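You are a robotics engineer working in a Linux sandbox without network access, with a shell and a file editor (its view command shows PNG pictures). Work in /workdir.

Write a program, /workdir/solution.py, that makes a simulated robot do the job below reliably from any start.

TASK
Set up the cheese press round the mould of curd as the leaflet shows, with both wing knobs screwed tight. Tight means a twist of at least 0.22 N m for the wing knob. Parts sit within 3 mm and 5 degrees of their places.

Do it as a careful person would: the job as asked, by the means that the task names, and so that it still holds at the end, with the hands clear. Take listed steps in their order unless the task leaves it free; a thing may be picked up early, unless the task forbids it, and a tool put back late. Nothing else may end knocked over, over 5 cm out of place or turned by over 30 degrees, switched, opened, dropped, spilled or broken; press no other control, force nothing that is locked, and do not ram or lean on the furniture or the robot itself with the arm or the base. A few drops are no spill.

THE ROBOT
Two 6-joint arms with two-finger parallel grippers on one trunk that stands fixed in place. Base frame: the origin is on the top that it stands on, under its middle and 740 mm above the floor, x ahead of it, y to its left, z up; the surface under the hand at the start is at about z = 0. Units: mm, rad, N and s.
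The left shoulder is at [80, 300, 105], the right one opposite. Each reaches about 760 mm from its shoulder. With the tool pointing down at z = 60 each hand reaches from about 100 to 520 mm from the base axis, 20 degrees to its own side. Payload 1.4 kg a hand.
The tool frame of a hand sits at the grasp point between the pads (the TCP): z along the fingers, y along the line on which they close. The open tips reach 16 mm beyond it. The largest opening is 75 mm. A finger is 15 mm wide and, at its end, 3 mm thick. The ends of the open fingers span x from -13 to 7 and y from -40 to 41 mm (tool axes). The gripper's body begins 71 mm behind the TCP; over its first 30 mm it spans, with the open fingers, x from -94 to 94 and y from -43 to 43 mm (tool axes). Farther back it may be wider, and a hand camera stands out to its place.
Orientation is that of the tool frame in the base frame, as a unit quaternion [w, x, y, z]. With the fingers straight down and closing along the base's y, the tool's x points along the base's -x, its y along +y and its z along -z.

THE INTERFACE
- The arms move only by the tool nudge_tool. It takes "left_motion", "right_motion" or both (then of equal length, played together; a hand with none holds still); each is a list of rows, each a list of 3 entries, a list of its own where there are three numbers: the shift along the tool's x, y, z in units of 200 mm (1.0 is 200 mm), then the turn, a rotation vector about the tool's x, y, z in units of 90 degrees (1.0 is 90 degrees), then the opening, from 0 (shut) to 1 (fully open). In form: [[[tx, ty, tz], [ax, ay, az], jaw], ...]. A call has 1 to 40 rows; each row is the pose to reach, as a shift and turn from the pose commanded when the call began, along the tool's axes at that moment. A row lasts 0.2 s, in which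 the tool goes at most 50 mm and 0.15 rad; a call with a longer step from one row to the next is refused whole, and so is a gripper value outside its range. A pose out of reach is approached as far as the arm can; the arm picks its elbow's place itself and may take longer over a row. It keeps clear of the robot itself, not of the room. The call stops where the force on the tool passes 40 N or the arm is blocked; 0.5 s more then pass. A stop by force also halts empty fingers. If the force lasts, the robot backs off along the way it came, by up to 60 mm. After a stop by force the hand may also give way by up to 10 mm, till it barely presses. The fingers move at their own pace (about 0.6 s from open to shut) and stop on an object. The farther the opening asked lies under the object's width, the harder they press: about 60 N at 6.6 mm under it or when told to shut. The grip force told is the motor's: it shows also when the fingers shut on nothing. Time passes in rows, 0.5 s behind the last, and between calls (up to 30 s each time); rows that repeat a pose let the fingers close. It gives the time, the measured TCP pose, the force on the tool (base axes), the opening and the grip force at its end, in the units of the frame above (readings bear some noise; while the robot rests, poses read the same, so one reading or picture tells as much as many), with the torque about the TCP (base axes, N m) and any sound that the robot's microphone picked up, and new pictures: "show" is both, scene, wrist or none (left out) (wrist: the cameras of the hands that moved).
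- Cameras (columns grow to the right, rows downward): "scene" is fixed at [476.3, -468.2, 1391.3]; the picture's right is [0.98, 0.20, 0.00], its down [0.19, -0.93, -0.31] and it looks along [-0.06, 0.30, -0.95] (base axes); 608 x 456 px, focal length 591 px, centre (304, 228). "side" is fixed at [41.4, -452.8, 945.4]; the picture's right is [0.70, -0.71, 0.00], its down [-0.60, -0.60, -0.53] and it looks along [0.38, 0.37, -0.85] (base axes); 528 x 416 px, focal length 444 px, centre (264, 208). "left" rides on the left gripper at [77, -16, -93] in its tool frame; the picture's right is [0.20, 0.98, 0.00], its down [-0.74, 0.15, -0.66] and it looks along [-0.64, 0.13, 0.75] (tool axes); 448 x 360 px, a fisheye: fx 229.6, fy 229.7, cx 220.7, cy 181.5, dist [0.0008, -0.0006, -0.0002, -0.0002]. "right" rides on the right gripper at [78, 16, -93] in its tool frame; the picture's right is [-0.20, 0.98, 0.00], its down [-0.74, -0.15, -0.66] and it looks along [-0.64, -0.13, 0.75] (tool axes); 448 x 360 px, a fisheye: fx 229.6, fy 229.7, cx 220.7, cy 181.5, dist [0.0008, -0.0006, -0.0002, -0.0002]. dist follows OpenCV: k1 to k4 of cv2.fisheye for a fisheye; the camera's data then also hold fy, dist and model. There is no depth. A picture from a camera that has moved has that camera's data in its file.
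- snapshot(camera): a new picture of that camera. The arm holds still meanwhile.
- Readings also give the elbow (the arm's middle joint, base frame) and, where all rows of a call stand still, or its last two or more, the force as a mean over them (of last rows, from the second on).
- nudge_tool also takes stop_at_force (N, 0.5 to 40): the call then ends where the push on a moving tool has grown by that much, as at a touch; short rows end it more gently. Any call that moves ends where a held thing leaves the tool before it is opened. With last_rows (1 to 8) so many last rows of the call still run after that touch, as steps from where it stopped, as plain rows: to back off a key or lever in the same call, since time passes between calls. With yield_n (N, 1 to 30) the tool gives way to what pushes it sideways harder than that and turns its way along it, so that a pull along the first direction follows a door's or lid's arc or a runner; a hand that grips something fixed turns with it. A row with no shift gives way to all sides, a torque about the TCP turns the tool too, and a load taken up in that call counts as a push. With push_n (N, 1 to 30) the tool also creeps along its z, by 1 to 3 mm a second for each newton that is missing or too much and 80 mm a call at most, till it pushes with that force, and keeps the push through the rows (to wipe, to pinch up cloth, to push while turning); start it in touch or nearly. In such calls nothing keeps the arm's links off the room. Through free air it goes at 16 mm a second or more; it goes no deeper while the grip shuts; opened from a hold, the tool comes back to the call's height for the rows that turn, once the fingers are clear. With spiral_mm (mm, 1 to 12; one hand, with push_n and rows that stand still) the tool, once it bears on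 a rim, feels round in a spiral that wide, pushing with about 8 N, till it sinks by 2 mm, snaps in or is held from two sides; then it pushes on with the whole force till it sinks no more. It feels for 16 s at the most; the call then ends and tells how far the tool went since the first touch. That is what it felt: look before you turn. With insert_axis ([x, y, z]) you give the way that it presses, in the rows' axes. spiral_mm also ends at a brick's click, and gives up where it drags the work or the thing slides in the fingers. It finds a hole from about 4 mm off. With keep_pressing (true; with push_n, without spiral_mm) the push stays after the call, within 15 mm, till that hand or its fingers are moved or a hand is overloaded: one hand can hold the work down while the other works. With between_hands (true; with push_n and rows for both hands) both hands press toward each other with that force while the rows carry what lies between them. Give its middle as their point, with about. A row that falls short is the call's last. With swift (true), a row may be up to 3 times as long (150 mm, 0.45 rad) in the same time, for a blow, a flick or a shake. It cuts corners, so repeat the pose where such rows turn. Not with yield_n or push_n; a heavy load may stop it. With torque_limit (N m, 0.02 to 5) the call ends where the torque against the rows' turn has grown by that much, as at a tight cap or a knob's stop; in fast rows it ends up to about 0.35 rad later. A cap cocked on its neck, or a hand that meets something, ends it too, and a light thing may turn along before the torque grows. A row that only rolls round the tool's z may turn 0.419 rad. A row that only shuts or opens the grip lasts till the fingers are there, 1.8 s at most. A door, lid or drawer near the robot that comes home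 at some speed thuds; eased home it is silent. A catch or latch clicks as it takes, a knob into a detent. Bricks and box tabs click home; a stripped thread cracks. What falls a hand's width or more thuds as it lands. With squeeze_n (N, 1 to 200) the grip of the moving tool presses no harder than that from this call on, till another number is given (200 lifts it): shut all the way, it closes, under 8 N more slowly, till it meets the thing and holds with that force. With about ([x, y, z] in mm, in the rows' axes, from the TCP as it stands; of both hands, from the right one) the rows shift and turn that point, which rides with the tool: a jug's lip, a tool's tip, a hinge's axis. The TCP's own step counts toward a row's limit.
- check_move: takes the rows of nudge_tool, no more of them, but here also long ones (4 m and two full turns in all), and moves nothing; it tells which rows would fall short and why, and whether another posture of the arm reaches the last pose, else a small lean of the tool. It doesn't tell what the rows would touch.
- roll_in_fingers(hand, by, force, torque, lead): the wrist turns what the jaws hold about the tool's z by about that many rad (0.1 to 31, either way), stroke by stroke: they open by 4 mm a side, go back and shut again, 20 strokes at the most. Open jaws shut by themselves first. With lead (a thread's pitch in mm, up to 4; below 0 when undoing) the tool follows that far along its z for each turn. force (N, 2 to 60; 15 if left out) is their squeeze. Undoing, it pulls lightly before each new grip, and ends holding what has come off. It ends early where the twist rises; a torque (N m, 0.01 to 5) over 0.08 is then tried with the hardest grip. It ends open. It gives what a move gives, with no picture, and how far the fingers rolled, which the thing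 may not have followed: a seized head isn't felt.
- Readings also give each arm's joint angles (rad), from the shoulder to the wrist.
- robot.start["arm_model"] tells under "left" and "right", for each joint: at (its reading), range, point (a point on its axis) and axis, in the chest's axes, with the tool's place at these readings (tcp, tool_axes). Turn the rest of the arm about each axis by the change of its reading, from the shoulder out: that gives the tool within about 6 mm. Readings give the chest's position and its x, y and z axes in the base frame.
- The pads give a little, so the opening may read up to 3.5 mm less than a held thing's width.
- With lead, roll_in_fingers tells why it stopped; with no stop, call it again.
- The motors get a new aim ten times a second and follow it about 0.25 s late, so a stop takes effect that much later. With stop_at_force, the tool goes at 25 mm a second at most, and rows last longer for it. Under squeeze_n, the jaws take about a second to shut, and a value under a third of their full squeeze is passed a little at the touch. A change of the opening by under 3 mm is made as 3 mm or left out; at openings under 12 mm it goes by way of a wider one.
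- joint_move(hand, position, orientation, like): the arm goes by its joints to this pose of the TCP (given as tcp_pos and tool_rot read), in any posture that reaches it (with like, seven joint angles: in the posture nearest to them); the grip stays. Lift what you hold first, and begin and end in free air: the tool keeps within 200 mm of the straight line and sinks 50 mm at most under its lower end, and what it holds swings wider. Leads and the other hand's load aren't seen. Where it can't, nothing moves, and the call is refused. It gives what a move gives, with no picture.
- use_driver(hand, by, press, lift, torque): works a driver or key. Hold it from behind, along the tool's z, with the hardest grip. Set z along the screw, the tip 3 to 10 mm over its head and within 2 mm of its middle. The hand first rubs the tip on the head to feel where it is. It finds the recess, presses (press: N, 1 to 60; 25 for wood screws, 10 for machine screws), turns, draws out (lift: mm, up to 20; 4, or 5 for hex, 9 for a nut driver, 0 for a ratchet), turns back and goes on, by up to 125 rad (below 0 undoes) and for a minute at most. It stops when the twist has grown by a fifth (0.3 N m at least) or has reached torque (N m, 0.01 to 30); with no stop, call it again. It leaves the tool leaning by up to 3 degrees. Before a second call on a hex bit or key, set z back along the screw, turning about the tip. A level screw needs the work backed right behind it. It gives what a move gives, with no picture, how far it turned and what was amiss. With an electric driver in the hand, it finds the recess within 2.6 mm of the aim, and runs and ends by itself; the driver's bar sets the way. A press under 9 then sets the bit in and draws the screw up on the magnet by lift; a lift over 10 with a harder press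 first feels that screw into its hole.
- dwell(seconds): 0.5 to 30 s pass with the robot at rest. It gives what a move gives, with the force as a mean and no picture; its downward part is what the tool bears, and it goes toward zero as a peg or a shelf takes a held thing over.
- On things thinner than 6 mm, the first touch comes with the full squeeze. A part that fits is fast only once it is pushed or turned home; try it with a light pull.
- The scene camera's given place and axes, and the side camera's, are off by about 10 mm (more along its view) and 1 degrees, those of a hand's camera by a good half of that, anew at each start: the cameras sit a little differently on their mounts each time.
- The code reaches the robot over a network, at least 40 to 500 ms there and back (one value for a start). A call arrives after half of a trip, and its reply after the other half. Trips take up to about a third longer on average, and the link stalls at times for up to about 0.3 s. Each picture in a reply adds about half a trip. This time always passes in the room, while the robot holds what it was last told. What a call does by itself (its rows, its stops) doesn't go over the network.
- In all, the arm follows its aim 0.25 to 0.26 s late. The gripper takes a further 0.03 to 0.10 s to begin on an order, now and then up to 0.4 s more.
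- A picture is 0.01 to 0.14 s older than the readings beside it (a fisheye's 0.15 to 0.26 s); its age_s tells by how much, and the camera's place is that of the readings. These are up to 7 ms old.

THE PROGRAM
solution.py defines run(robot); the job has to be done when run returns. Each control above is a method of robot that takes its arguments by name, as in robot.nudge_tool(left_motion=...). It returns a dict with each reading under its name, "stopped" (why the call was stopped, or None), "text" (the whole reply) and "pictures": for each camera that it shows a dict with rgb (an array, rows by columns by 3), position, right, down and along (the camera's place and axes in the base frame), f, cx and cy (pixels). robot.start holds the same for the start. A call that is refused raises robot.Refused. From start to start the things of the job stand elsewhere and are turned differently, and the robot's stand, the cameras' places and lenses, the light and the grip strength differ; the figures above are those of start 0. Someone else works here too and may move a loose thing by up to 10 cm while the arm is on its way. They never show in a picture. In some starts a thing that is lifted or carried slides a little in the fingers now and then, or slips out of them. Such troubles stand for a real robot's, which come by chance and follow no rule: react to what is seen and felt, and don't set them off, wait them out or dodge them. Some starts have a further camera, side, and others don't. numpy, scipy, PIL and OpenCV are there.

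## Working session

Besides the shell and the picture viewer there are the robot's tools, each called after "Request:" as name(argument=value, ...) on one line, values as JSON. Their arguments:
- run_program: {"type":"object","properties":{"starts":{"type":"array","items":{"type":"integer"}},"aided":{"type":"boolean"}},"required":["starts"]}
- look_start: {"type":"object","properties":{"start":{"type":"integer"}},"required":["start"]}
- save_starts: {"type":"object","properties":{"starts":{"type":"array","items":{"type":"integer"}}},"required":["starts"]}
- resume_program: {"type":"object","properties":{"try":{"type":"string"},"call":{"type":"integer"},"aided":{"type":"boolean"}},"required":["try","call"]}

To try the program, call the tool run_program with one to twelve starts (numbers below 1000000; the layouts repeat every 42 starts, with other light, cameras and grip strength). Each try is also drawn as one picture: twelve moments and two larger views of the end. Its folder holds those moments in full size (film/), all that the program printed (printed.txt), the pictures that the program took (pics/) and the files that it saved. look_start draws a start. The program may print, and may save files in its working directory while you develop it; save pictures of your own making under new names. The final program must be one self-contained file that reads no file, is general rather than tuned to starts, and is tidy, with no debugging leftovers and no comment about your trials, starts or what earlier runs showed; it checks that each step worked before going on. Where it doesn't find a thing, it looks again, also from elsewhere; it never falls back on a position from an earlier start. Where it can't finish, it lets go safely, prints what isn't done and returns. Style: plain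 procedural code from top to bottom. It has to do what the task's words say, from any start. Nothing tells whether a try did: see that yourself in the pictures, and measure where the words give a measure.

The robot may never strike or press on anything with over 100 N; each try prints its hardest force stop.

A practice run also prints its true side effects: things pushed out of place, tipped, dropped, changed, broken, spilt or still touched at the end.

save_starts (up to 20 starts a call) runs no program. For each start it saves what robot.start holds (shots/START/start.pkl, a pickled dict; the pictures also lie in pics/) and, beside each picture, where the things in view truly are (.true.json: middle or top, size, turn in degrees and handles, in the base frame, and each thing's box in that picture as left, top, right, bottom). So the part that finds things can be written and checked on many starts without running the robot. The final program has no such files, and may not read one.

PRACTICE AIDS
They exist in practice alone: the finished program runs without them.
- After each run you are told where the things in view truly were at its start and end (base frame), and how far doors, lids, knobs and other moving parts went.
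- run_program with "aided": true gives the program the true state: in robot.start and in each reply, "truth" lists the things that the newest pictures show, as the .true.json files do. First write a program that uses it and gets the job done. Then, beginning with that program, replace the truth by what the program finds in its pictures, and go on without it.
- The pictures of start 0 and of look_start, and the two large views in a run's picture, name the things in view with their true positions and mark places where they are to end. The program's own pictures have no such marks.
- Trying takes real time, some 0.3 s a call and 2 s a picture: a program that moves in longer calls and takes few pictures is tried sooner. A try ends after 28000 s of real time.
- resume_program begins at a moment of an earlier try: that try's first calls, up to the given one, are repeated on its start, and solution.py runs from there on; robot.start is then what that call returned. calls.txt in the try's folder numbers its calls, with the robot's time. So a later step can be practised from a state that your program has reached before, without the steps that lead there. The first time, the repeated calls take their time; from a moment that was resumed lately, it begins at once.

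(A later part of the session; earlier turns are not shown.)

View /workdir/v/a.png

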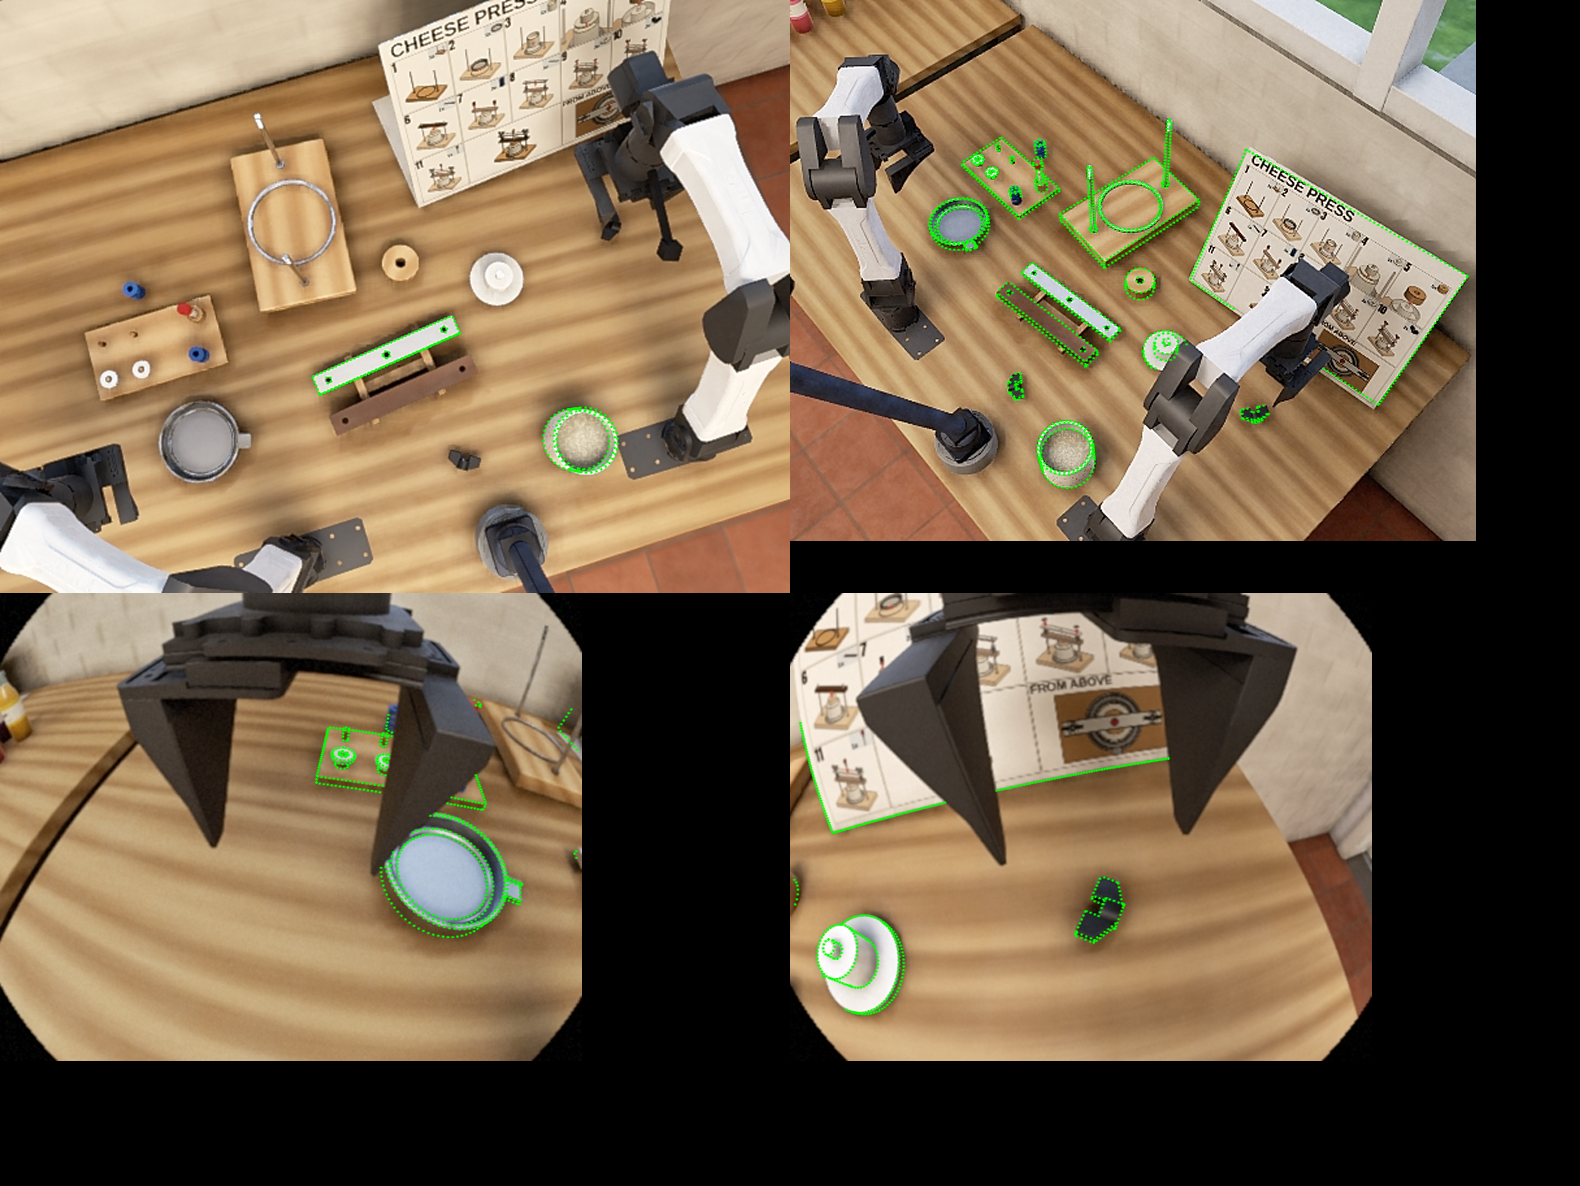

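```bash
cd /workdir && wc -l src/*.py && cat src/a_math.py src/b_shapes.py
```

```text
   166 src/a_math.py
   100 src/b_shapes.py
    50 src/c_models.py
   311 src/d_vision.py
    68 src/dev0.py
    19 src/e1.py
    43 src/e2.py
    29 src/e3.py
    34 src/e4.py
    27 src/e5.py
    27 src/e6.py
    22 src/e7.py
    19 src/e8.py
    19 src/e9.py
   195 src/e_hand.py
   226 src/f_motion.py
   221 src/g_rest.py
   181 src/h_look.py
   157 src/i_grasp.py
   260 src/j_steps.py
    84 src/k.py
   305 src/k_knobs.py
     4 src/x_dev.py
    65 src/y_run.py
   136 src/z_dev.py
  2768 total
"""Sets up the cheese press: dish, mould, follower, block, wooden bar, springs, metal bar, washers, knobs and pin.

Every part has a small solid model. One Kalman filter holds the poses of the parts, the cameras and both hands, and is
corrected by fitting the models' edges to the pictures. The same models serve to choose grasps and collision-free paths.
Lengths are in mm and angles in rad.
"""
import itertools
from types import SimpleNamespace as Record

import cv2
import numpy as np
from scipy.ndimage import minimum_filter1d
from scipy.spatial import ConvexHull
from scipy.spatial.transform import Rotation

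cv2.setNumThreads(1)
DEG = np.pi / 180
UP = np.array([0.0, 0.0, 1.0])


# ---------------------------------------------------------------- poses

def rot(vector):
    return cv2.Rodrigues(np.asarray(vector, float))[0]


def rotvec(R):
    return Rotation.from_matrix(R).as_rotvec()


def rx(angle):
    return rot([angle, 0, 0])


def ry(angle):
    return rot([0, angle, 0])


def rz(angle):
    return rot([0, 0, angle])


def pose(R=None, p=(0, 0, 0)):
    T = np.eye(4)
    if R is not None:
        T[:3, :3] = R
    T[:3, 3] = p
    return T


def shift(x, y, z):
    return pose(p=(x, y, z))


def about(place, angle):
    """The motion that turns things round the upright through a place."""
    return shift(*place) @ pose(rz(angle)) @ shift(*-place)


def inv(T):
    return pose(T[:3, :3].T, -T[:3, :3].T @ T[:3, 3])


def apply(T, points):
    return points @ T[:3, :3].T + T[:3, 3]


def norm(vectors):
    return np.sqrt((np.asarray(vectors) ** 2).sum(-1))


def unit(vectors):
    vectors = np.asarray(vectors, float)
    return vectors / np.maximum(norm(vectors), 1e-9)[..., None]


def wrap(angle, period=2 * np.pi):
    return (angle + period / 2) % period - period / 2


def heading(vector):
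    return np.arctan2(vector[1], vector[0])


def angle_between(a, b):
    return np.arccos(np.clip(unit(a) @ unit(b), -1, 1))


def turn_onto(a, b):
    """The smallest rotation that takes direction a to direction b."""
    return rot(unit(np.cross(a, b)) * angle_between(a, b))


def blend(A, B, t):
    return pose(A[:3, :3] @ rot(t * rotvec(A[:3, :3].T @ B[:3, :3])), A[:3, 3] + t * (B[:3, 3] - A[:3, 3]))


# ---------------------------------------------------------------- arm kinematics

SIDE = {"left": 1.0, "right": -1.0}
OTHER = {"left": "right", "right": "left"}
JOINT_LOW = np.array([-2.583, -1.535, 0.035, -1.535, 0.035, -2.059])
JOINT_HIGH = np.array([3.019, 2.059, 3.054, 1.535, 3.106, 2.059])
UPPER_ARM, FOREARM, FOREARM_BEND, WRIST = 264.0, np.hypot(245.0, 60.0), np.arctan2(60.0, 245.0), 74.0
WRIST_TO_TCP = np.array([44.0, 0.0, 166.4])
DOWN = np.diag([-1.0, 1.0, -1.0])


def arm_foot(hand):
    return np.array([60.0, 300.0 * SIDE[hand], 0.0])


def arm_points(hand, q):
    """Shoulder, elbow, first and second wrist joint, and the tool pose, for joint angles of shape (..., 6)."""
    s, q = SIDE[hand], np.moveaxis(np.asarray(q, float), -1, 0)[..., None]
    out = np.cos(q[0]) * [1, 0, 0] - s * np.sin(q[0]) * [0, 1, 0]
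    side = np.cross(UP, out)
    pitch, lean, roll = q[1] + q[2] + q[3], s * (q[4] - np.pi / 2), s * q[5]
    along = [out * np.sin(a) + UP * np.cos(a) for a in (q[1], q[1] + q[2] - FOREARM_BEND, pitch)]
    shoulder = arm_foot(hand) + 20 * out + 105 * UP
    elbow = shoulder + UPPER_ARM * along[0]
    knuckle = elbow + FOREARM * along[1]
    wrist = knuckle + WRIST * along[2]
    z = along[2] * np.cos(lean) + side * np.sin(lean)
    x0 = np.cross(side, along[2])
    x = x0 * np.cos(roll) - np.cross(z, x0) * np.sin(roll)
    T = np.zeros(z.shape[:-1] + (4, 4))
    T[..., :3, :3] = np.stack([x, np.cross(z, x), z], -1)
    T[..., :3, 3], T[..., 3, 3] = wrist + T[..., :3, :3] @ WRIST_TO_TCP, 1
    return shoulder, elbow, knuckle, wrist, T


def fk(hand, q):
    return arm_points(hand, q)[-1]


def ik(hand, T):
    """Joint angles for tool poses of shape (..., 4, 4); NaN where the arm is too short."""
    s, R = SIDE[hand], T[..., :3, :3]
    w = T[..., :3, 3] - R @ WRIST_TO_TCP - arm_foot(hand) - 105 * UP
    yaw = np.arctan2(w[..., 1], w[..., 0])
    c, n = np.cos(yaw)[..., None], np.sin(yaw)[..., None]
    out, side, up = c * R[..., 0, :] + n * R[..., 1, :], c * R[..., 1, :] - n * R[..., 0, :], R[..., 2, :]
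    lean = np.arcsin(np.clip(side[..., 2], -1, 1))
    pitch = np.pi - np.arctan2(out[..., 2], -up[..., 2])
    roll = np.arctan2(-side[..., 0], side[..., 1])
    r = np.hypot(w[..., 0], w[..., 1]) - 20 - WRIST * np.sin(pitch)
    z = w[..., 2] - WRIST * np.cos(pitch)
    with np.errstate(invalid="ignore"):
        bend = np.arccos((r * r + z * z - UPPER_ARM ** 2 - FOREARM ** 2) / (2 * UPPER_ARM * FOREARM))
    q1 = np.arctan2(r, z) - np.arctan2(FOREARM * np.sin(bend), UPPER_ARM + FOREARM * np.cos(bend))
    q2 = bend + FOREARM_BEND
    return np.stack([-s * yaw, q1, q2, pitch - q1 - q2, np.pi / 2 + s * lean, s * roll], -1)


def joint_room(q):
    """How far the nearest joint is from its end; an elbow that is nearly straight or nearly shut counts as an end."""
    elbow = np.minimum(0.5 * (q[..., 2] - FOREARM_BEND - 0.45), 2.72 - q[..., 2])
    room = np.minimum(np.minimum(q - JOINT_LOW, JOINT_HIGH - q).min(-1), elbow)
    return np.nan_to_num(room, nan=-1.0)


def arm_jacobian(hand, q):
    """Shift and turn of the tool, in its own axes, for each joint."""
    steps = inv(fk(hand, q)) @ fk(hand, q + 1e-4 * np.eye(6))
    return np.vstack([steps[:, :3, 3].T, steps[:, 2, 1], steps[:, 0, 2], steps[:, 1, 0]]) / 1e-4


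# ---------------------------------------------------------------- solid models
# A piece is a pair: its solids, and its edges as rows of (point, direction, radius, weight). An edge with a radius is the
# outline of a round wire about that point, and so depends on where the camera is.

EDGE_STEP = 1.5


def edge_rows(points, directions, radius=0.0, weight=1.0):
    n = len(points)
    return np.column_stack([points, unit(np.broadcast_to(directions, (n, 3))), np.broadcast_to(radius, n), np.full(n, weight)])


def line(a, b, radius=(0.0, 0.0), weight=1.0):
    a, b = np.asarray(a, float), np.asarray(b, float)
    n = max(1, int(norm(b - a) / EDGE_STEP))
    t = (np.arange(n) + 0.5) / n
    return edge_rows(a + t[:, None] * (b - a), b - a, radius[0] + t * (radius[1] - radius[0]), weight)


def circle(r, z, x=0.0, y=0.0, radius=0.0, weight=1.0):
    a = np.linspace(0, 2 * np.pi, max(12, int(2 * np.pi * r / EDGE_STEP)), endpoint=False)
    points = np.column_stack([x + r * np.cos(a), y + r * np.sin(a), np.full(len(a), z)])
    return edge_rows(points, np.column_stack([-np.sin(a), np.cos(a), 0 * a]), radius, weight)


def drawn(*edges):
    return [], list(edges)


def hoop(r, z, thickness, weight=1.0):
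    return drawn(circle(r, z, radius=thickness / 2, weight=weight), circle(r, z, radius=-thickness / 2, weight=weight))


def tube(r, z0, z1, bore=0.0, x=0.0, y=0.0, top=None, weights=(1.0, 1.0, 1.0)):
    """An upright cylinder, cone or pipe; the weights are those of its foot, its sides and its top."""
    top = r if top is None else top
    edges = [circle(r, z0, x, y, weight=weights[0]), circle(top, z1, x, y, weight=weights[2])]
    edges += [line((x, y, z0), (x, y, z1), (s * r, s * top), weights[1]) for s in (-1, 1)]
    if bore:
        edges += [circle(bore, z0, x, y, weight=weights[0]), circle(bore + top - r, z1, x, y, weight=weights[2])]
    solid = Record(planes=None, x=x, y=y, r=min(r, top), wide=max(r, top), bore=bore, z0=z0, z1=z1,
                   corners=np.vstack([edges[0][::4, :3], edges[1][::4, :3]]))
    return [solid], edges


def hull(corners, weight=1.0):
    corners = np.array(corners, float)
    planes = ConvexHull(corners).equations
    planes = planes[np.unique(planes.round(3) + 0.0, axis=0, return_index=True)[1]]
    lies_on, edges = np.abs(corners @ planes[:, :3].T + planes[:, 3]) < 1e-3, []
    for i, j in zip(*np.triu_indices(len(corners), 1)):
        normals = planes[lies_on[i] & lies_on[j], :3]
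        if len(normals) > 1 and (normals @ normals.T).min() < 0.97:
            edges.append(line(corners[i], corners[j], weight=weight))
    return [Record(planes=planes, corners=corners)], edges


def box(xs, ys, zs, weight=1.0):
    return hull([(x, y, z) for x in xs for y in ys for z in zs], weight)


def model(*pieces):
    solids = [solid for piece in pieces for solid in piece[0]]
    edges = np.vstack([edge for piece in pieces for edge in piece[1]])
    corners = np.vstack([solid.corners for solid in solids])
    middle = (corners.min(0) + corners.max(0)) / 2
    return Record(solids=solids, edges=edges[edges[:, 7] > 0], corners=corners, middle=middle,
                  radius=norm(corners - middle).max() + 1)


def solid_distance(solid, p):
    """Distance from points to a solid, below zero inside; somewhat too small off a hull's corners."""
    if solid.planes is not None:
        return (p @ solid.planes[:, :3].T + solid.planes[:, 3]).max(-1)
    r = np.hypot(p[..., 0] - solid.x, p[..., 1] - solid.y)
    radial = np.maximum(r - solid.wide, solid.bore - r) if solid.bore else r - solid.wide
    axial = np.maximum(solid.z0 - p[..., 2], p[..., 2] - solid.z1)
    return np.hypot(np.maximum(radial, 0), np.maximum(axial, 0)) + np.minimum(np.maximum(radial, axial), 0)


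def length_inside(solid, eye, points):
    """How far each line of sight from the eye to the points runs inside a solid."""
    ray = points - eye + 1e-7
    if solid.planes is not None:
        rate = ray @ solid.planes[:, :3].T
        t = -(solid.planes[:, :3] @ eye + solid.planes[:, 3]) / (rate + 1e-12)
        enter, leave = np.where(rate < 0, t, 0).max(1), np.where(rate >= 0, t, 1).min(1)
        return np.maximum(np.minimum(leave, 1) - np.maximum(enter, 0), 0) * norm(ray)
    ta, tb = (solid.z0 - eye[2]) / ray[:, 2], (solid.z1 - eye[2]) / ray[:, 2]
    enter, leave = np.maximum(np.minimum(ta, tb), 0), np.minimum(np.maximum(ta, tb), 1)
    off = eye[:2] - (solid.x, solid.y)
    a = (ray[:, :2] ** 2).sum(1)
    nearest = -(ray[:, :2] @ off) / a
    total = 0
    for r, sign in ((solid.r - 0.3, 1), (solid.bore + 0.3, -1))[:2 if solid.bore else 1]:
        half = np.sqrt(np.maximum(nearest ** 2 - (off @ off - r * r) / a, 0))
        total = total + sign * np.maximum(np.minimum(leave, nearest + half) - np.maximum(enter, nearest - half), 0)
    return total * norm(ray)
```

```bash
cd /workdir && cat src/c_models.py src/d_vision.py
```

```text
D = dict(bh=30.0, bz0=6.5, ringR=63.9, ringz=34.1, ringt=4.4, rodr=3.8, colr=7.0, colz=36.3, rodtop=222.4, chz=220.6, chr=2.6, w2=6.8,
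         dishb=58.7, disht=60.0, dishh=19.8, dishw=3.2, iringR=48.4, iringz=6.1, iringt=5.7, spw=10.4, spz=16.3, spf=17.2, spt=20.1, spi=9.5, spl=76.5, spe=76.5,
         mr=45.4, mh=72.0, mw=3.7, curd=45.0, fr=41.7, fh=7.5, fbr=21.3, fbh=36.0, fpr=6.0, fph=45.0,
         kr=28.0, kh=25.6, kb=7.5, wy=16.0, wh=18.2, whole=4.8, my=14.5, mz=9.5, mhole=4.7, mmid=5.3,
         sr=10.5, sh=38.1, sb=4.6, war=12.7, wah=4.8, wab=5.4, pr=5.1, phr=8.7, phz=69.0, ph=85.0,
         hubr=9.2, hubh=13.4, hubb=4.6, wt=3.9, w0=6.4, w1=23.5, wz0=0.5, wz1=9.9, wz2=23.2, wz3=23.2,
         pbh=9.7, shr=7.5, shz=20.0, pgr=3.5, pgz=26.0, pg2r=3.5, pg2z=26.0, pg2y=28.2, sockr=11.8, sockx=75.0, socky=28.2, restx=54.0, resty=54.0, restw=6.5, resth=13.5, restc=8.0)
ROD_X = 95.0
FINGER = np.array([  # z, then the front and back x, then the inner and outer y
    (16, 5.1, -5.4, 0.15, 2.55), (13, 5.0, -8.3, 0.1, 3.15), (0, 5.0, -20, 0.3, 5.2), (-20, 5.2, -38, 1.5, 10.65),
    (-38, 5.15, -55.2, 2.65, 18.5), (-52, 4.7, -91, 3.6, 24.7), (-62, 4, -91, 4.6, 25.1)])


def finger(side):
    rings = [[(x, side * y, z) for x in (front, back) for y in (inner, outer)] for z, front, back, inner, outer in FINGER]
    ridges = [line(a, b) for k in range(5) for a, b in list(zip(rings[k], rings[k + 1]))[:4 if k < 4 else 2]]
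    end = [line(rings[0][i], rings[0][j]) for i, j in ((0, 1), (1, 3), (3, 2), (2, 0))]
    return model(drawn(*ridges, *end), *[hull(sum(rings[i:j + 1], []), 0) for i, j in ((0, 2), (2, 3), (3, 4), (4, 6))])


def build_models(D):
    d = Record(**D)
    rods = [piece for x in (-ROD_X, ROD_X) for piece in (tube(d.rodr, d.bh, d.chz, x=x, weights=(0, 1, 0)), tube(d.rodr, d.chz, d.rodtop, x=x, top=d.chr, weights=(0, 1, 1)), tube(d.colr, d.bh, d.colz, x=x, weights=(.5, .5, .5)))]
    wing = [(d.w0, d.wz0), (d.w0, d.wz2), (d.w1, d.wz3), (d.w1, d.wz1), (d.w2, d.wz0)]
    return dict(
        base=model(box((-125, 125), (-75, 75), (d.bz0, d.bh), 0.6), hoop(d.ringR, d.ringz, d.ringt), *rods),
        dish=model(tube(d.dishb, 0, d.dishh, d.dishb - d.dishw, top=d.disht), tube(d.dishb - 1, 0, 4, weights=(0, 0, 0)), hoop(d.iringR, d.iringz, d.iringt, 0.5),
                   box((-d.spi, d.spi), (-d.spe, -59), (d.spz, d.spf), 0.7), *[box((s * d.spi, s * d.spw), (-d.spl, -59), (d.spz, d.spt), 0.7) for s in (-1, 1)]),
        mould=model(tube(d.mr, 0, d.mh, d.mr - d.mw), tube(d.mr - d.mw, 0, d.curd, weights=(0, 0, 0.3))),
        follower=model(tube(d.fr, 0, d.fh), tube(d.fbr, d.fh, d.fbh), tube(d.fpr, d.fbh, d.fph, weights=(.5, .5, .5))),
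        block=model(tube(d.kr, 0, d.kh, d.kb)),
        wooden_bar=model(box((-115, 115), (-d.wy, d.wy), (0, d.wh)), drawn(*[circle(d.whole, z, x) for x in (-ROD_X, ROD_X) for z in (0, d.wh)])),
        metal_bar=model(box((-115, 115), (-d.my, d.my), (0, d.mz)), drawn(*[circle(r, z, x) for x, r in ((-ROD_X, d.mhole), (0, d.mmid), (ROD_X, d.mhole)) for z in (0, d.mz)])),
        spring=model(tube(d.sr, 0, d.sh, d.sb)),
        washer=model(tube(d.war, 0, d.wah, d.wab)),
        pin=model(tube(d.pr, 0, d.phz), tube(d.phr, d.phz, d.ph)),
        knob=model(tube(d.hubr, 0, d.hubh, d.hubb), *[hull([(s * x, y, z) for x, z in wing for y in (-d.wt, d.wt)]) for s in (-1, 1)]),
        board=model(box((-100, 100), (-55, 55), (0, d.pbh)), tube(d.sockr, d.pbh, 35, 5.5, d.sockx, d.socky),
                    *[piece for x in (-75, -25) for piece in (tube(d.shr, d.pbh, d.shz, 0, x, -28), tube(d.pgr, d.shz, d.pgz, 0, x, -28), tube(d.pg2r, d.pbh, d.pg2z, 0, x, d.pg2y))]),
        rest=model(*[box((x - d.restw, x + d.restw), (-d.resty, d.resty), (0, d.resth)) for x in (-d.restx, d.restx)], box((-d.restx, d.restx), (-d.restc, d.restc), (0, 5))),
        leaflet=model(hull([(x, y, z) for x in (-210, 210) for y, z in ((-96, 0), (96, 0), (39, 265))])),
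        finger_a=finger(1),
        finger_b=finger(-1),
        palm=model(box((-96, 4), (-44, 44), (-82, -62.5), 0), tube(28, -190, -82, x=-44, weights=(0, 0, 0))),
    )


MODELS = build_models(D)


# ---------------------------------------------------------------- what is where: frames and their uncertainty

frames = {}
belief = Record(cov=np.zeros((0, 0)))


def new_block(sigmas):
    """Makes room in the filter for further unknowns and returns their indices."""
    n, k = len(belief.cov), len(sigmas)
    cov = np.zeros((n + k, n + k))
    cov[:n, :n], cov[n:, n:] = belief.cov, np.diag(np.square(sigmas))
    belief.cov = cov
    return np.arange(n, n + k)


def reset_block(block, cov):
    belief.cov[block, :], belief.cov[:, block] = 0, 0
    belief.cov[np.ix_(block, block)] = cov


def spread(T, sideways, height, lean, yaw):
    """Covariance, in the axes of the pose T, of errors along and about the room's axes."""
    R = np.kron(np.eye(2), T[:3, :3])
    return R.T @ np.diag(np.square([sideways, sideways, height, lean, lean, yaw]) + 1e-12) @ R


def world(name):
    return np.eye(4) if name is None else world(frames[name].parent) @ frames[name].T


def put(name, T, sigmas, parent=None, kind=None):
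    """Declares a frame to be at the pose T in the room, fixed to a parent, with these errors (see spread)."""
    if name not in frames:
        frames[name] = Record(block=new_block(np.zeros(6)), arm=None, proofs=0)
    frame = frames[name]
    frame.kind, frame.parent, frame.T = kind, parent, inv(world(parent)) @ T
    reset_block(frame.block, spread(T, *sigmas))


def loosen(name, *sigmas):
    block = frames[name].block
    belief.cov[np.ix_(block, block)] += spread(world(name), *sigmas)


def chain(name):
    return [] if name is None else [name] + chain(frames[name].parent)


def nudge_frames(step):
    for name, frame in frames.items():
        if frame.arm is not None:
            frame.arm.errors = frame.arm.errors + step[frame.block]
            locate_hand(name)
        elif len(frame.block) and step[frame.block].any():
            frame.T = frame.T @ pose(rot(step[frame.block[3:]]), step[frame.block[:3]])


def remember():
    return belief.cov.copy(), {name: (f.T, f.arm and f.arm.errors) for name, f in frames.items()}


def restore(memory):
    belief.cov = memory[0].copy()
    for name, (T, errors) in memory[1].items():
        frames[name].T = T
        if errors is not None:
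            frames[name].arm.errors = errors


# ---------------------------------------------------------------- pictures and model edges

def make_view(camera, picture):
    """A picture with its colour gradients: one channel of brightness, two of hue."""
    rgb = cv2.GaussianBlur(picture["rgb"].astype(np.float32), (0, 0), 0.7)
    level = rgb.mean(2, keepdims=True) + 20
    grey = cv2.GaussianBlur(level, (0, 0), 4.0)[..., None]
    hue = cv2.GaussianBlur((rgb + 20) / level, (0, 0), 2.0)
    gradients = []
    for dx, dy in ((1, 0), (0, 1)):
        g = cv2.Scharr(rgb, cv2.CV_32F, dx, dy, scale=1 / 32) / grey
        light = g.mean(2, keepdims=True)
        tint = g - light * hue
        gradients.append(np.dstack([light, 1.3 * (tint[..., 0] - tint[..., 2]), 2.0 * tint[..., 1]]))
    gx, gy = gradients
    tensor = np.dstack([(gx * gx).sum(2), (gx * gy).sum(2), (gy * gy).sum(2)])
    return Record(camera=camera, rgb=rgb, tensor=tensor, maps=None, plan=None, fisheye=picture.get("model") == "fisheye",
                  f=picture["f"], centre=np.array([picture["cx"], picture["cy"]]) - 0.5, size=np.array(rgb.shape[1::-1]))


def project(view, points):
    """Pixels of points given in the camera's axes."""
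    if view.fisheye:
        off = np.maximum(np.hypot(points[..., 0], points[..., 1]), 1e-9)
        return view.centre + points[..., :2] * (view.f * np.arctan2(off, points[..., 2]) / off)[..., None]
    return view.centre + points[..., :2] * (view.f / np.maximum(points[..., 2], 1e-3))[..., None]


def in_picture(view, pixels, border=3):
    inside = ((pixels > border) & (pixels < view.size - 1 - border)).all(-1)
    return inside & (norm(pixels - view.centre) < 236 - border) if view.fisheye else inside


def hidden(eye, points, skip=(), hands=SIDE):
    """Which points of the room are hidden from the eye by the things and the arms."""
    covered = np.zeros(len(points), bool)
    ray, length = unit(points - eye), norm(points - eye)
    for name, frame in frames.items():
        if frame.kind is None or name in skip:
            continue
        shape, back = MODELS[frame.kind], inv(world(name))
        centre = apply(inv(back), shape.middle) - eye
        near = np.flatnonzero(~covered & (norm(centre - ray * np.clip(ray @ centre, 0, length)[:, None]) < shape.radius))
        for solid in shape.solids if len(near) else ():
            covered[near] |= length_inside(solid, apply(back, eye), apply(back, points[near])) > 0.6
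    return covered | hidden_by_links(eye, ray, length, hands)


def model_edges(kind, eye, focal, spacing):
    """Edge points, directions and weights of a model seen from an eye in its own axes, about `spacing` pixels apart."""
    shape = MODELS[kind]
    per_sample = EDGE_STEP * focal / max(norm(shape.middle - eye) - 0.4 * shape.radius, 40)
    edges = shape.edges[::max(1, int(round(spacing / per_sample)))]
    centre, direction, radius = edges[:, :3], edges[:, 3:6], edges[:, 6:7]
    to_eye = eye - centre
    to_eye -= direction * (to_eye * direction).sum(1, keepdims=True)
    sine = np.minimum(np.abs(radius) / np.maximum(norm(to_eye), 1e-6)[:, None], 1)
    points = centre + radius * np.sqrt(1 - sine ** 2) * np.cross(direction, unit(to_eye)) + np.abs(radius) * sine * unit(to_eye)
    return points, direction, edges[:, 7]


def outline(view, name, spacing=2.5):
    """The edge points of a thing that the view should show."""
    T, camera = world(name), world(view.camera)
    points, directions, weights = model_edges(frames[name].kind, apply(inv(T), camera[:3, 3]), view.f, spacing)
    local = apply(inv(camera) @ T, points)
    keep = in_picture(view, project(view, local))
    keep[keep] = ~hidden(camera[:3, 3], apply(T, points[keep]))
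    return Record(view=view, name=name, points=points[keep], directions=directions[keep], weights=weights[keep])


def linearise(edges):
    """Pixels and normals of an outline, and how its pixels move with each unknown of the filter."""
    view, T = edges.view, world(edges.name)
    back = inv(world(view.camera))
    points = apply(T, edges.points)
    local = apply(back, points)
    pixels = project(view, local)
    slope = np.stack([(project(view, local + 0.01 * axis) - pixels) / 0.01 for axis in back[:3, :3].T], -1)
    tangent = np.einsum("nij,nj->ni", slope, edges.directions @ T[:3, :3].T)
    normals = unit(tangent)[:, ::-1] * [1, -1]
    jacobian = np.zeros((len(points), 2, len(belief.cov)))
    carriers, viewers = chain(edges.name), chain(view.camera)
    for name in set(carriers) ^ set(viewers):
        frame, F = frames[name], world(name)
        if len(frame.block):
            along = slope @ F[:3, :3]
            twist = np.concatenate([along, np.cross(apply(inv(F), points)[:, None], along)], -1)
            jacobian[:, :, frame.block] = (1 if name in carriers else -1) * (twist if frame.arm is None else twist @ frame.arm.gain)
    facing = np.minimum(1, 1.5 * norm(tangent) / norm(slope.reshape(-1, 6)) * np.sqrt(2))
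    return pixels, normals, jacobian, edges.weights * facing


def edge_strength(tensor, nx, ny):
    """Contrast across the normal (nx, ny), lessened where the picture's edge runs another way."""
    across = np.maximum(tensor[..., 0] * nx * nx + 2 * tensor[..., 1] * nx * ny + tensor[..., 2] * ny * ny, 0)
    return np.sqrt(across) * (across / (tensor[..., 0] + tensor[..., 2] + 1e-5)) ** 2


def trust(strength):
    return strength ** 2 / (strength ** 2 + 0.06 ** 2)


def nearest_edges(view, pixels, normals, reach):
    """For each pixel the offset along its normal to the likeliest edge of the picture, and the trust in that edge."""
    offsets = np.arange(-np.ceil(2.5 * reach) - 1, np.ceil(2.5 * reach) + 1.1, 0.5)
    at = (pixels[:, None] + offsets[:, None] * normals[:, None]).astype(np.float32)
    s = edge_strength(cv2.remap(view.tensor, at[..., 0], at[..., 1], cv2.INTER_CUBIC), normals[:, :1], normals[:, 1:])
    before, mid, after = s[:, :-4], s[:, 2:-2], s[:, 4:]
    peak = (mid >= s[:, 1:-3]) & (mid > s[:, 3:-1])
    where = offsets[2:-2] + np.clip(0.5 * (before - after) / np.minimum(before - 2 * mid + after, -1e-9), -0.5, 0.5)
    best = (peak * trust(mid) * mid ** 0.5 * np.exp(-0.5 * (where / reach) ** 2)).argmax(1)
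    rows = np.arange(len(pixels))
    return where[rows, best], (peak * trust(mid))[rows, best]


def agreement(edges):
    """The share of an outline that lies on edges of the picture."""
    if len(edges.points) < 6:
        return 0.0
    pixels, normals, _, weights = linearise(edges)
    offset, found = nearest_edges(edges.view, pixels, normals, 1.0)
    return float(weights @ (found * np.exp(-0.5 * (offset / 0.9) ** 2)) / weights.sum())


def refine(outlines, start=None, reaches=(2.5, 2.0, 1.5, 1.0, 0.8, 0.8)):
    """One iterated Kalman update, which pulls the outlines onto the edges of their pictures."""
    outlines = [edges for edges in outlines if len(edges.points) >= 6]
    if not outlines:
        return
    n = len(belief.cov)
    total = np.zeros(n) if start is None else start.copy()
    nudge_frames(total)
    for reach in reaches:
        information, pull = np.zeros((n, n)), np.zeros(n)
        for edges in outlines:
            pixels, normals, jacobian, weights = linearise(edges)
            offset, found = nearest_edges(edges.view, pixels, normals, reach)
            used = np.flatnonzero(jacobian.any((0, 1)))
            rows = np.einsum("ni,nij->nj", normals, jacobian[:, :, used])
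            weights = weights * found / (1 + (offset / reach) ** 2) ** 2
            weights *= 1 / (0.6 ** 2 * (1 + weights.sum() / 60))
            information[np.ix_(used, used)] += (rows.T * weights) @ rows
            pull[used] += (rows.T * weights) @ (offset + rows @ total[used])
        cov = np.linalg.solve(np.eye(n) + belief.cov @ information, belief.cov)
        step = cov @ pull - total
        nudge_frames(step)
        total += step
    belief.cov = (cov + cov.T) / 2


def edge_maps(view):
    """Trust in an edge near each pixel, for eight directions, less what any place thereabouts would score."""
    if view.maps is None:
        maps = []
        for a in np.arange(8) * np.pi / 8:
            m = cv2.GaussianBlur(cv2.dilate(trust(edge_strength(view.tensor, np.cos(a), np.sin(a))).astype(np.float32), np.ones((2, 2))), (0, 0), 1.0)
            maps.append(m - 0.7 * cv2.blur(m, (25, 25)))
        view.maps = np.pad(np.array(maps), ((0, 0), (1, 1), (1, 1)))
    return view.maps


def map_values(view, pixels, normals):
    direction = np.round(np.arctan2(normals[..., 1], normals[..., 0]) * 8 / np.pi).astype(int) % 8
    x, y = (np.clip(pixels[..., k] + 2, 0, view.size[k] + 1).astype(int) for k in (0, 1))
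    return edge_maps(view)[direction, y, x]


def map_scores(view, pixels, normals, weights):
    """Mean edge score of outlines given as pixels of shape (..., n, 2)."""
    return map_values(view, pixels, normals) @ weights / weights.sum()


def first_guesses(outlines, count=4):
    """Steps of the filter that bring the outlines of one view near its edges, from a search along the main uncertainties."""
    view = outlines[0].view
    pixels, normals, jacobian, weights = (np.concatenate(part) for part in zip(*map(linearise, outlines)))
    used = np.flatnonzero(jacobian.any((0, 1)))
    if not len(used):
        return [None]
    pick = np.unique(np.linspace(0, len(pixels) - 1, 160).astype(int))
    pixels, normals, jacobian, weights = pixels[pick], normals[pick], jacobian[pick][:, :, used], weights[pick]
    values, vectors = np.linalg.eigh(belief.cov[np.ix_(used, used)])
    root = vectors * np.sqrt(np.maximum(values, 0))
    across = np.einsum("ni,nij->nj", normals, jacobian) @ root
    sizes, modes = np.linalg.svd(across / np.sqrt(len(pixels)), full_matrices=False)[1:]
    if sizes[0] < 0.8:
        return [None]
    sizes, modes = sizes[:6], modes[:6][sizes[:6] > 0.3]
    sizes = sizes[:len(modes)]
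    motion = np.moveaxis(jacobian @ (root @ modes.T), -1, 0).reshape(len(modes), -1).astype(np.float32)

    def rate(z):
        moved = pixels.astype(np.float32) + (z.astype(np.float32) @ motion).reshape(len(z), -1, 2)
        return map_scores(view, moved, normals, weights) - 0.004 * (z ** 2).sum(1)

    step = 1.3
    while np.prod(2 * np.floor(3 * sizes[:3] / step) + 1) > 30000:
        step *= 1.1
    axes = [np.arange(-int(3 * s / step), int(3 * s / step) + 1) * step / s if k < 3 else [0.0] for k, s in enumerate(sizes)]
    grid = np.stack(np.meshgrid(*axes, indexing="ij"), -1).reshape(-1, len(sizes))
    scores = np.concatenate([rate(part) for part in np.array_split(grid, len(grid) // 3000 + 1)])
    found, random = [], np.random.default_rng(0)
    for _ in range(3 * count):
        z = grid[scores.argmax()]
        scores[norm((grid - z) * sizes) < 2.2 * step] = -9
        for scale in (2.0, 1.5, 1.0, 0.7, 0.5):
            trials = z + np.vstack([0 * z, random.normal(size=(100, len(z))) * np.minimum(scale / sizes, 0.5 * scale)])
            rates = rate(trials)
            z = trials[rates.argmax()]
        found.append((rates.max(), z))
    found.sort(key=lambda item: -item[0])
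    gain = belief.cov[:, used] @ (vectors / np.sqrt(np.maximum(values, 1e-14)) * (values > 1e-14)) @ modes.T
    kept = []
    for score, z in found:
        if score > 0.7 * found[0][0] - 0.02 and all(norm((z - other) * sizes) > 1.5 for other in kept):
            kept.append(z)
    return [gain @ z for z in kept[:count]]


def match(view, names, least=0.0):
    """Fits these things to a view and returns how well they agree with it; a fit worse than `least` is undone."""
    before, best = remember(), (least, None)
    outlines = [edges for edges in (outline(view, name) for name in names) if len(edges.points) >= 6]
    if not outlines:
        return 0.0
    for guess in first_guesses(outlines):
        if guess is not None:
            nudge_frames(guess)
            outlines = [outline(view, edges.name) for edges in outlines]
            restore(before)
        refine(outlines, guess)
        score = np.average([agreement(edges) for edges in outlines], weights=[np.sqrt(len(e.points) + 1e-9) for e in outlines])
        if score > best[0]:
            best = score, remember()
        restore(before)
    if best[1] is None:
        return 0.0
    restore(best[1])
    return best[0]
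```

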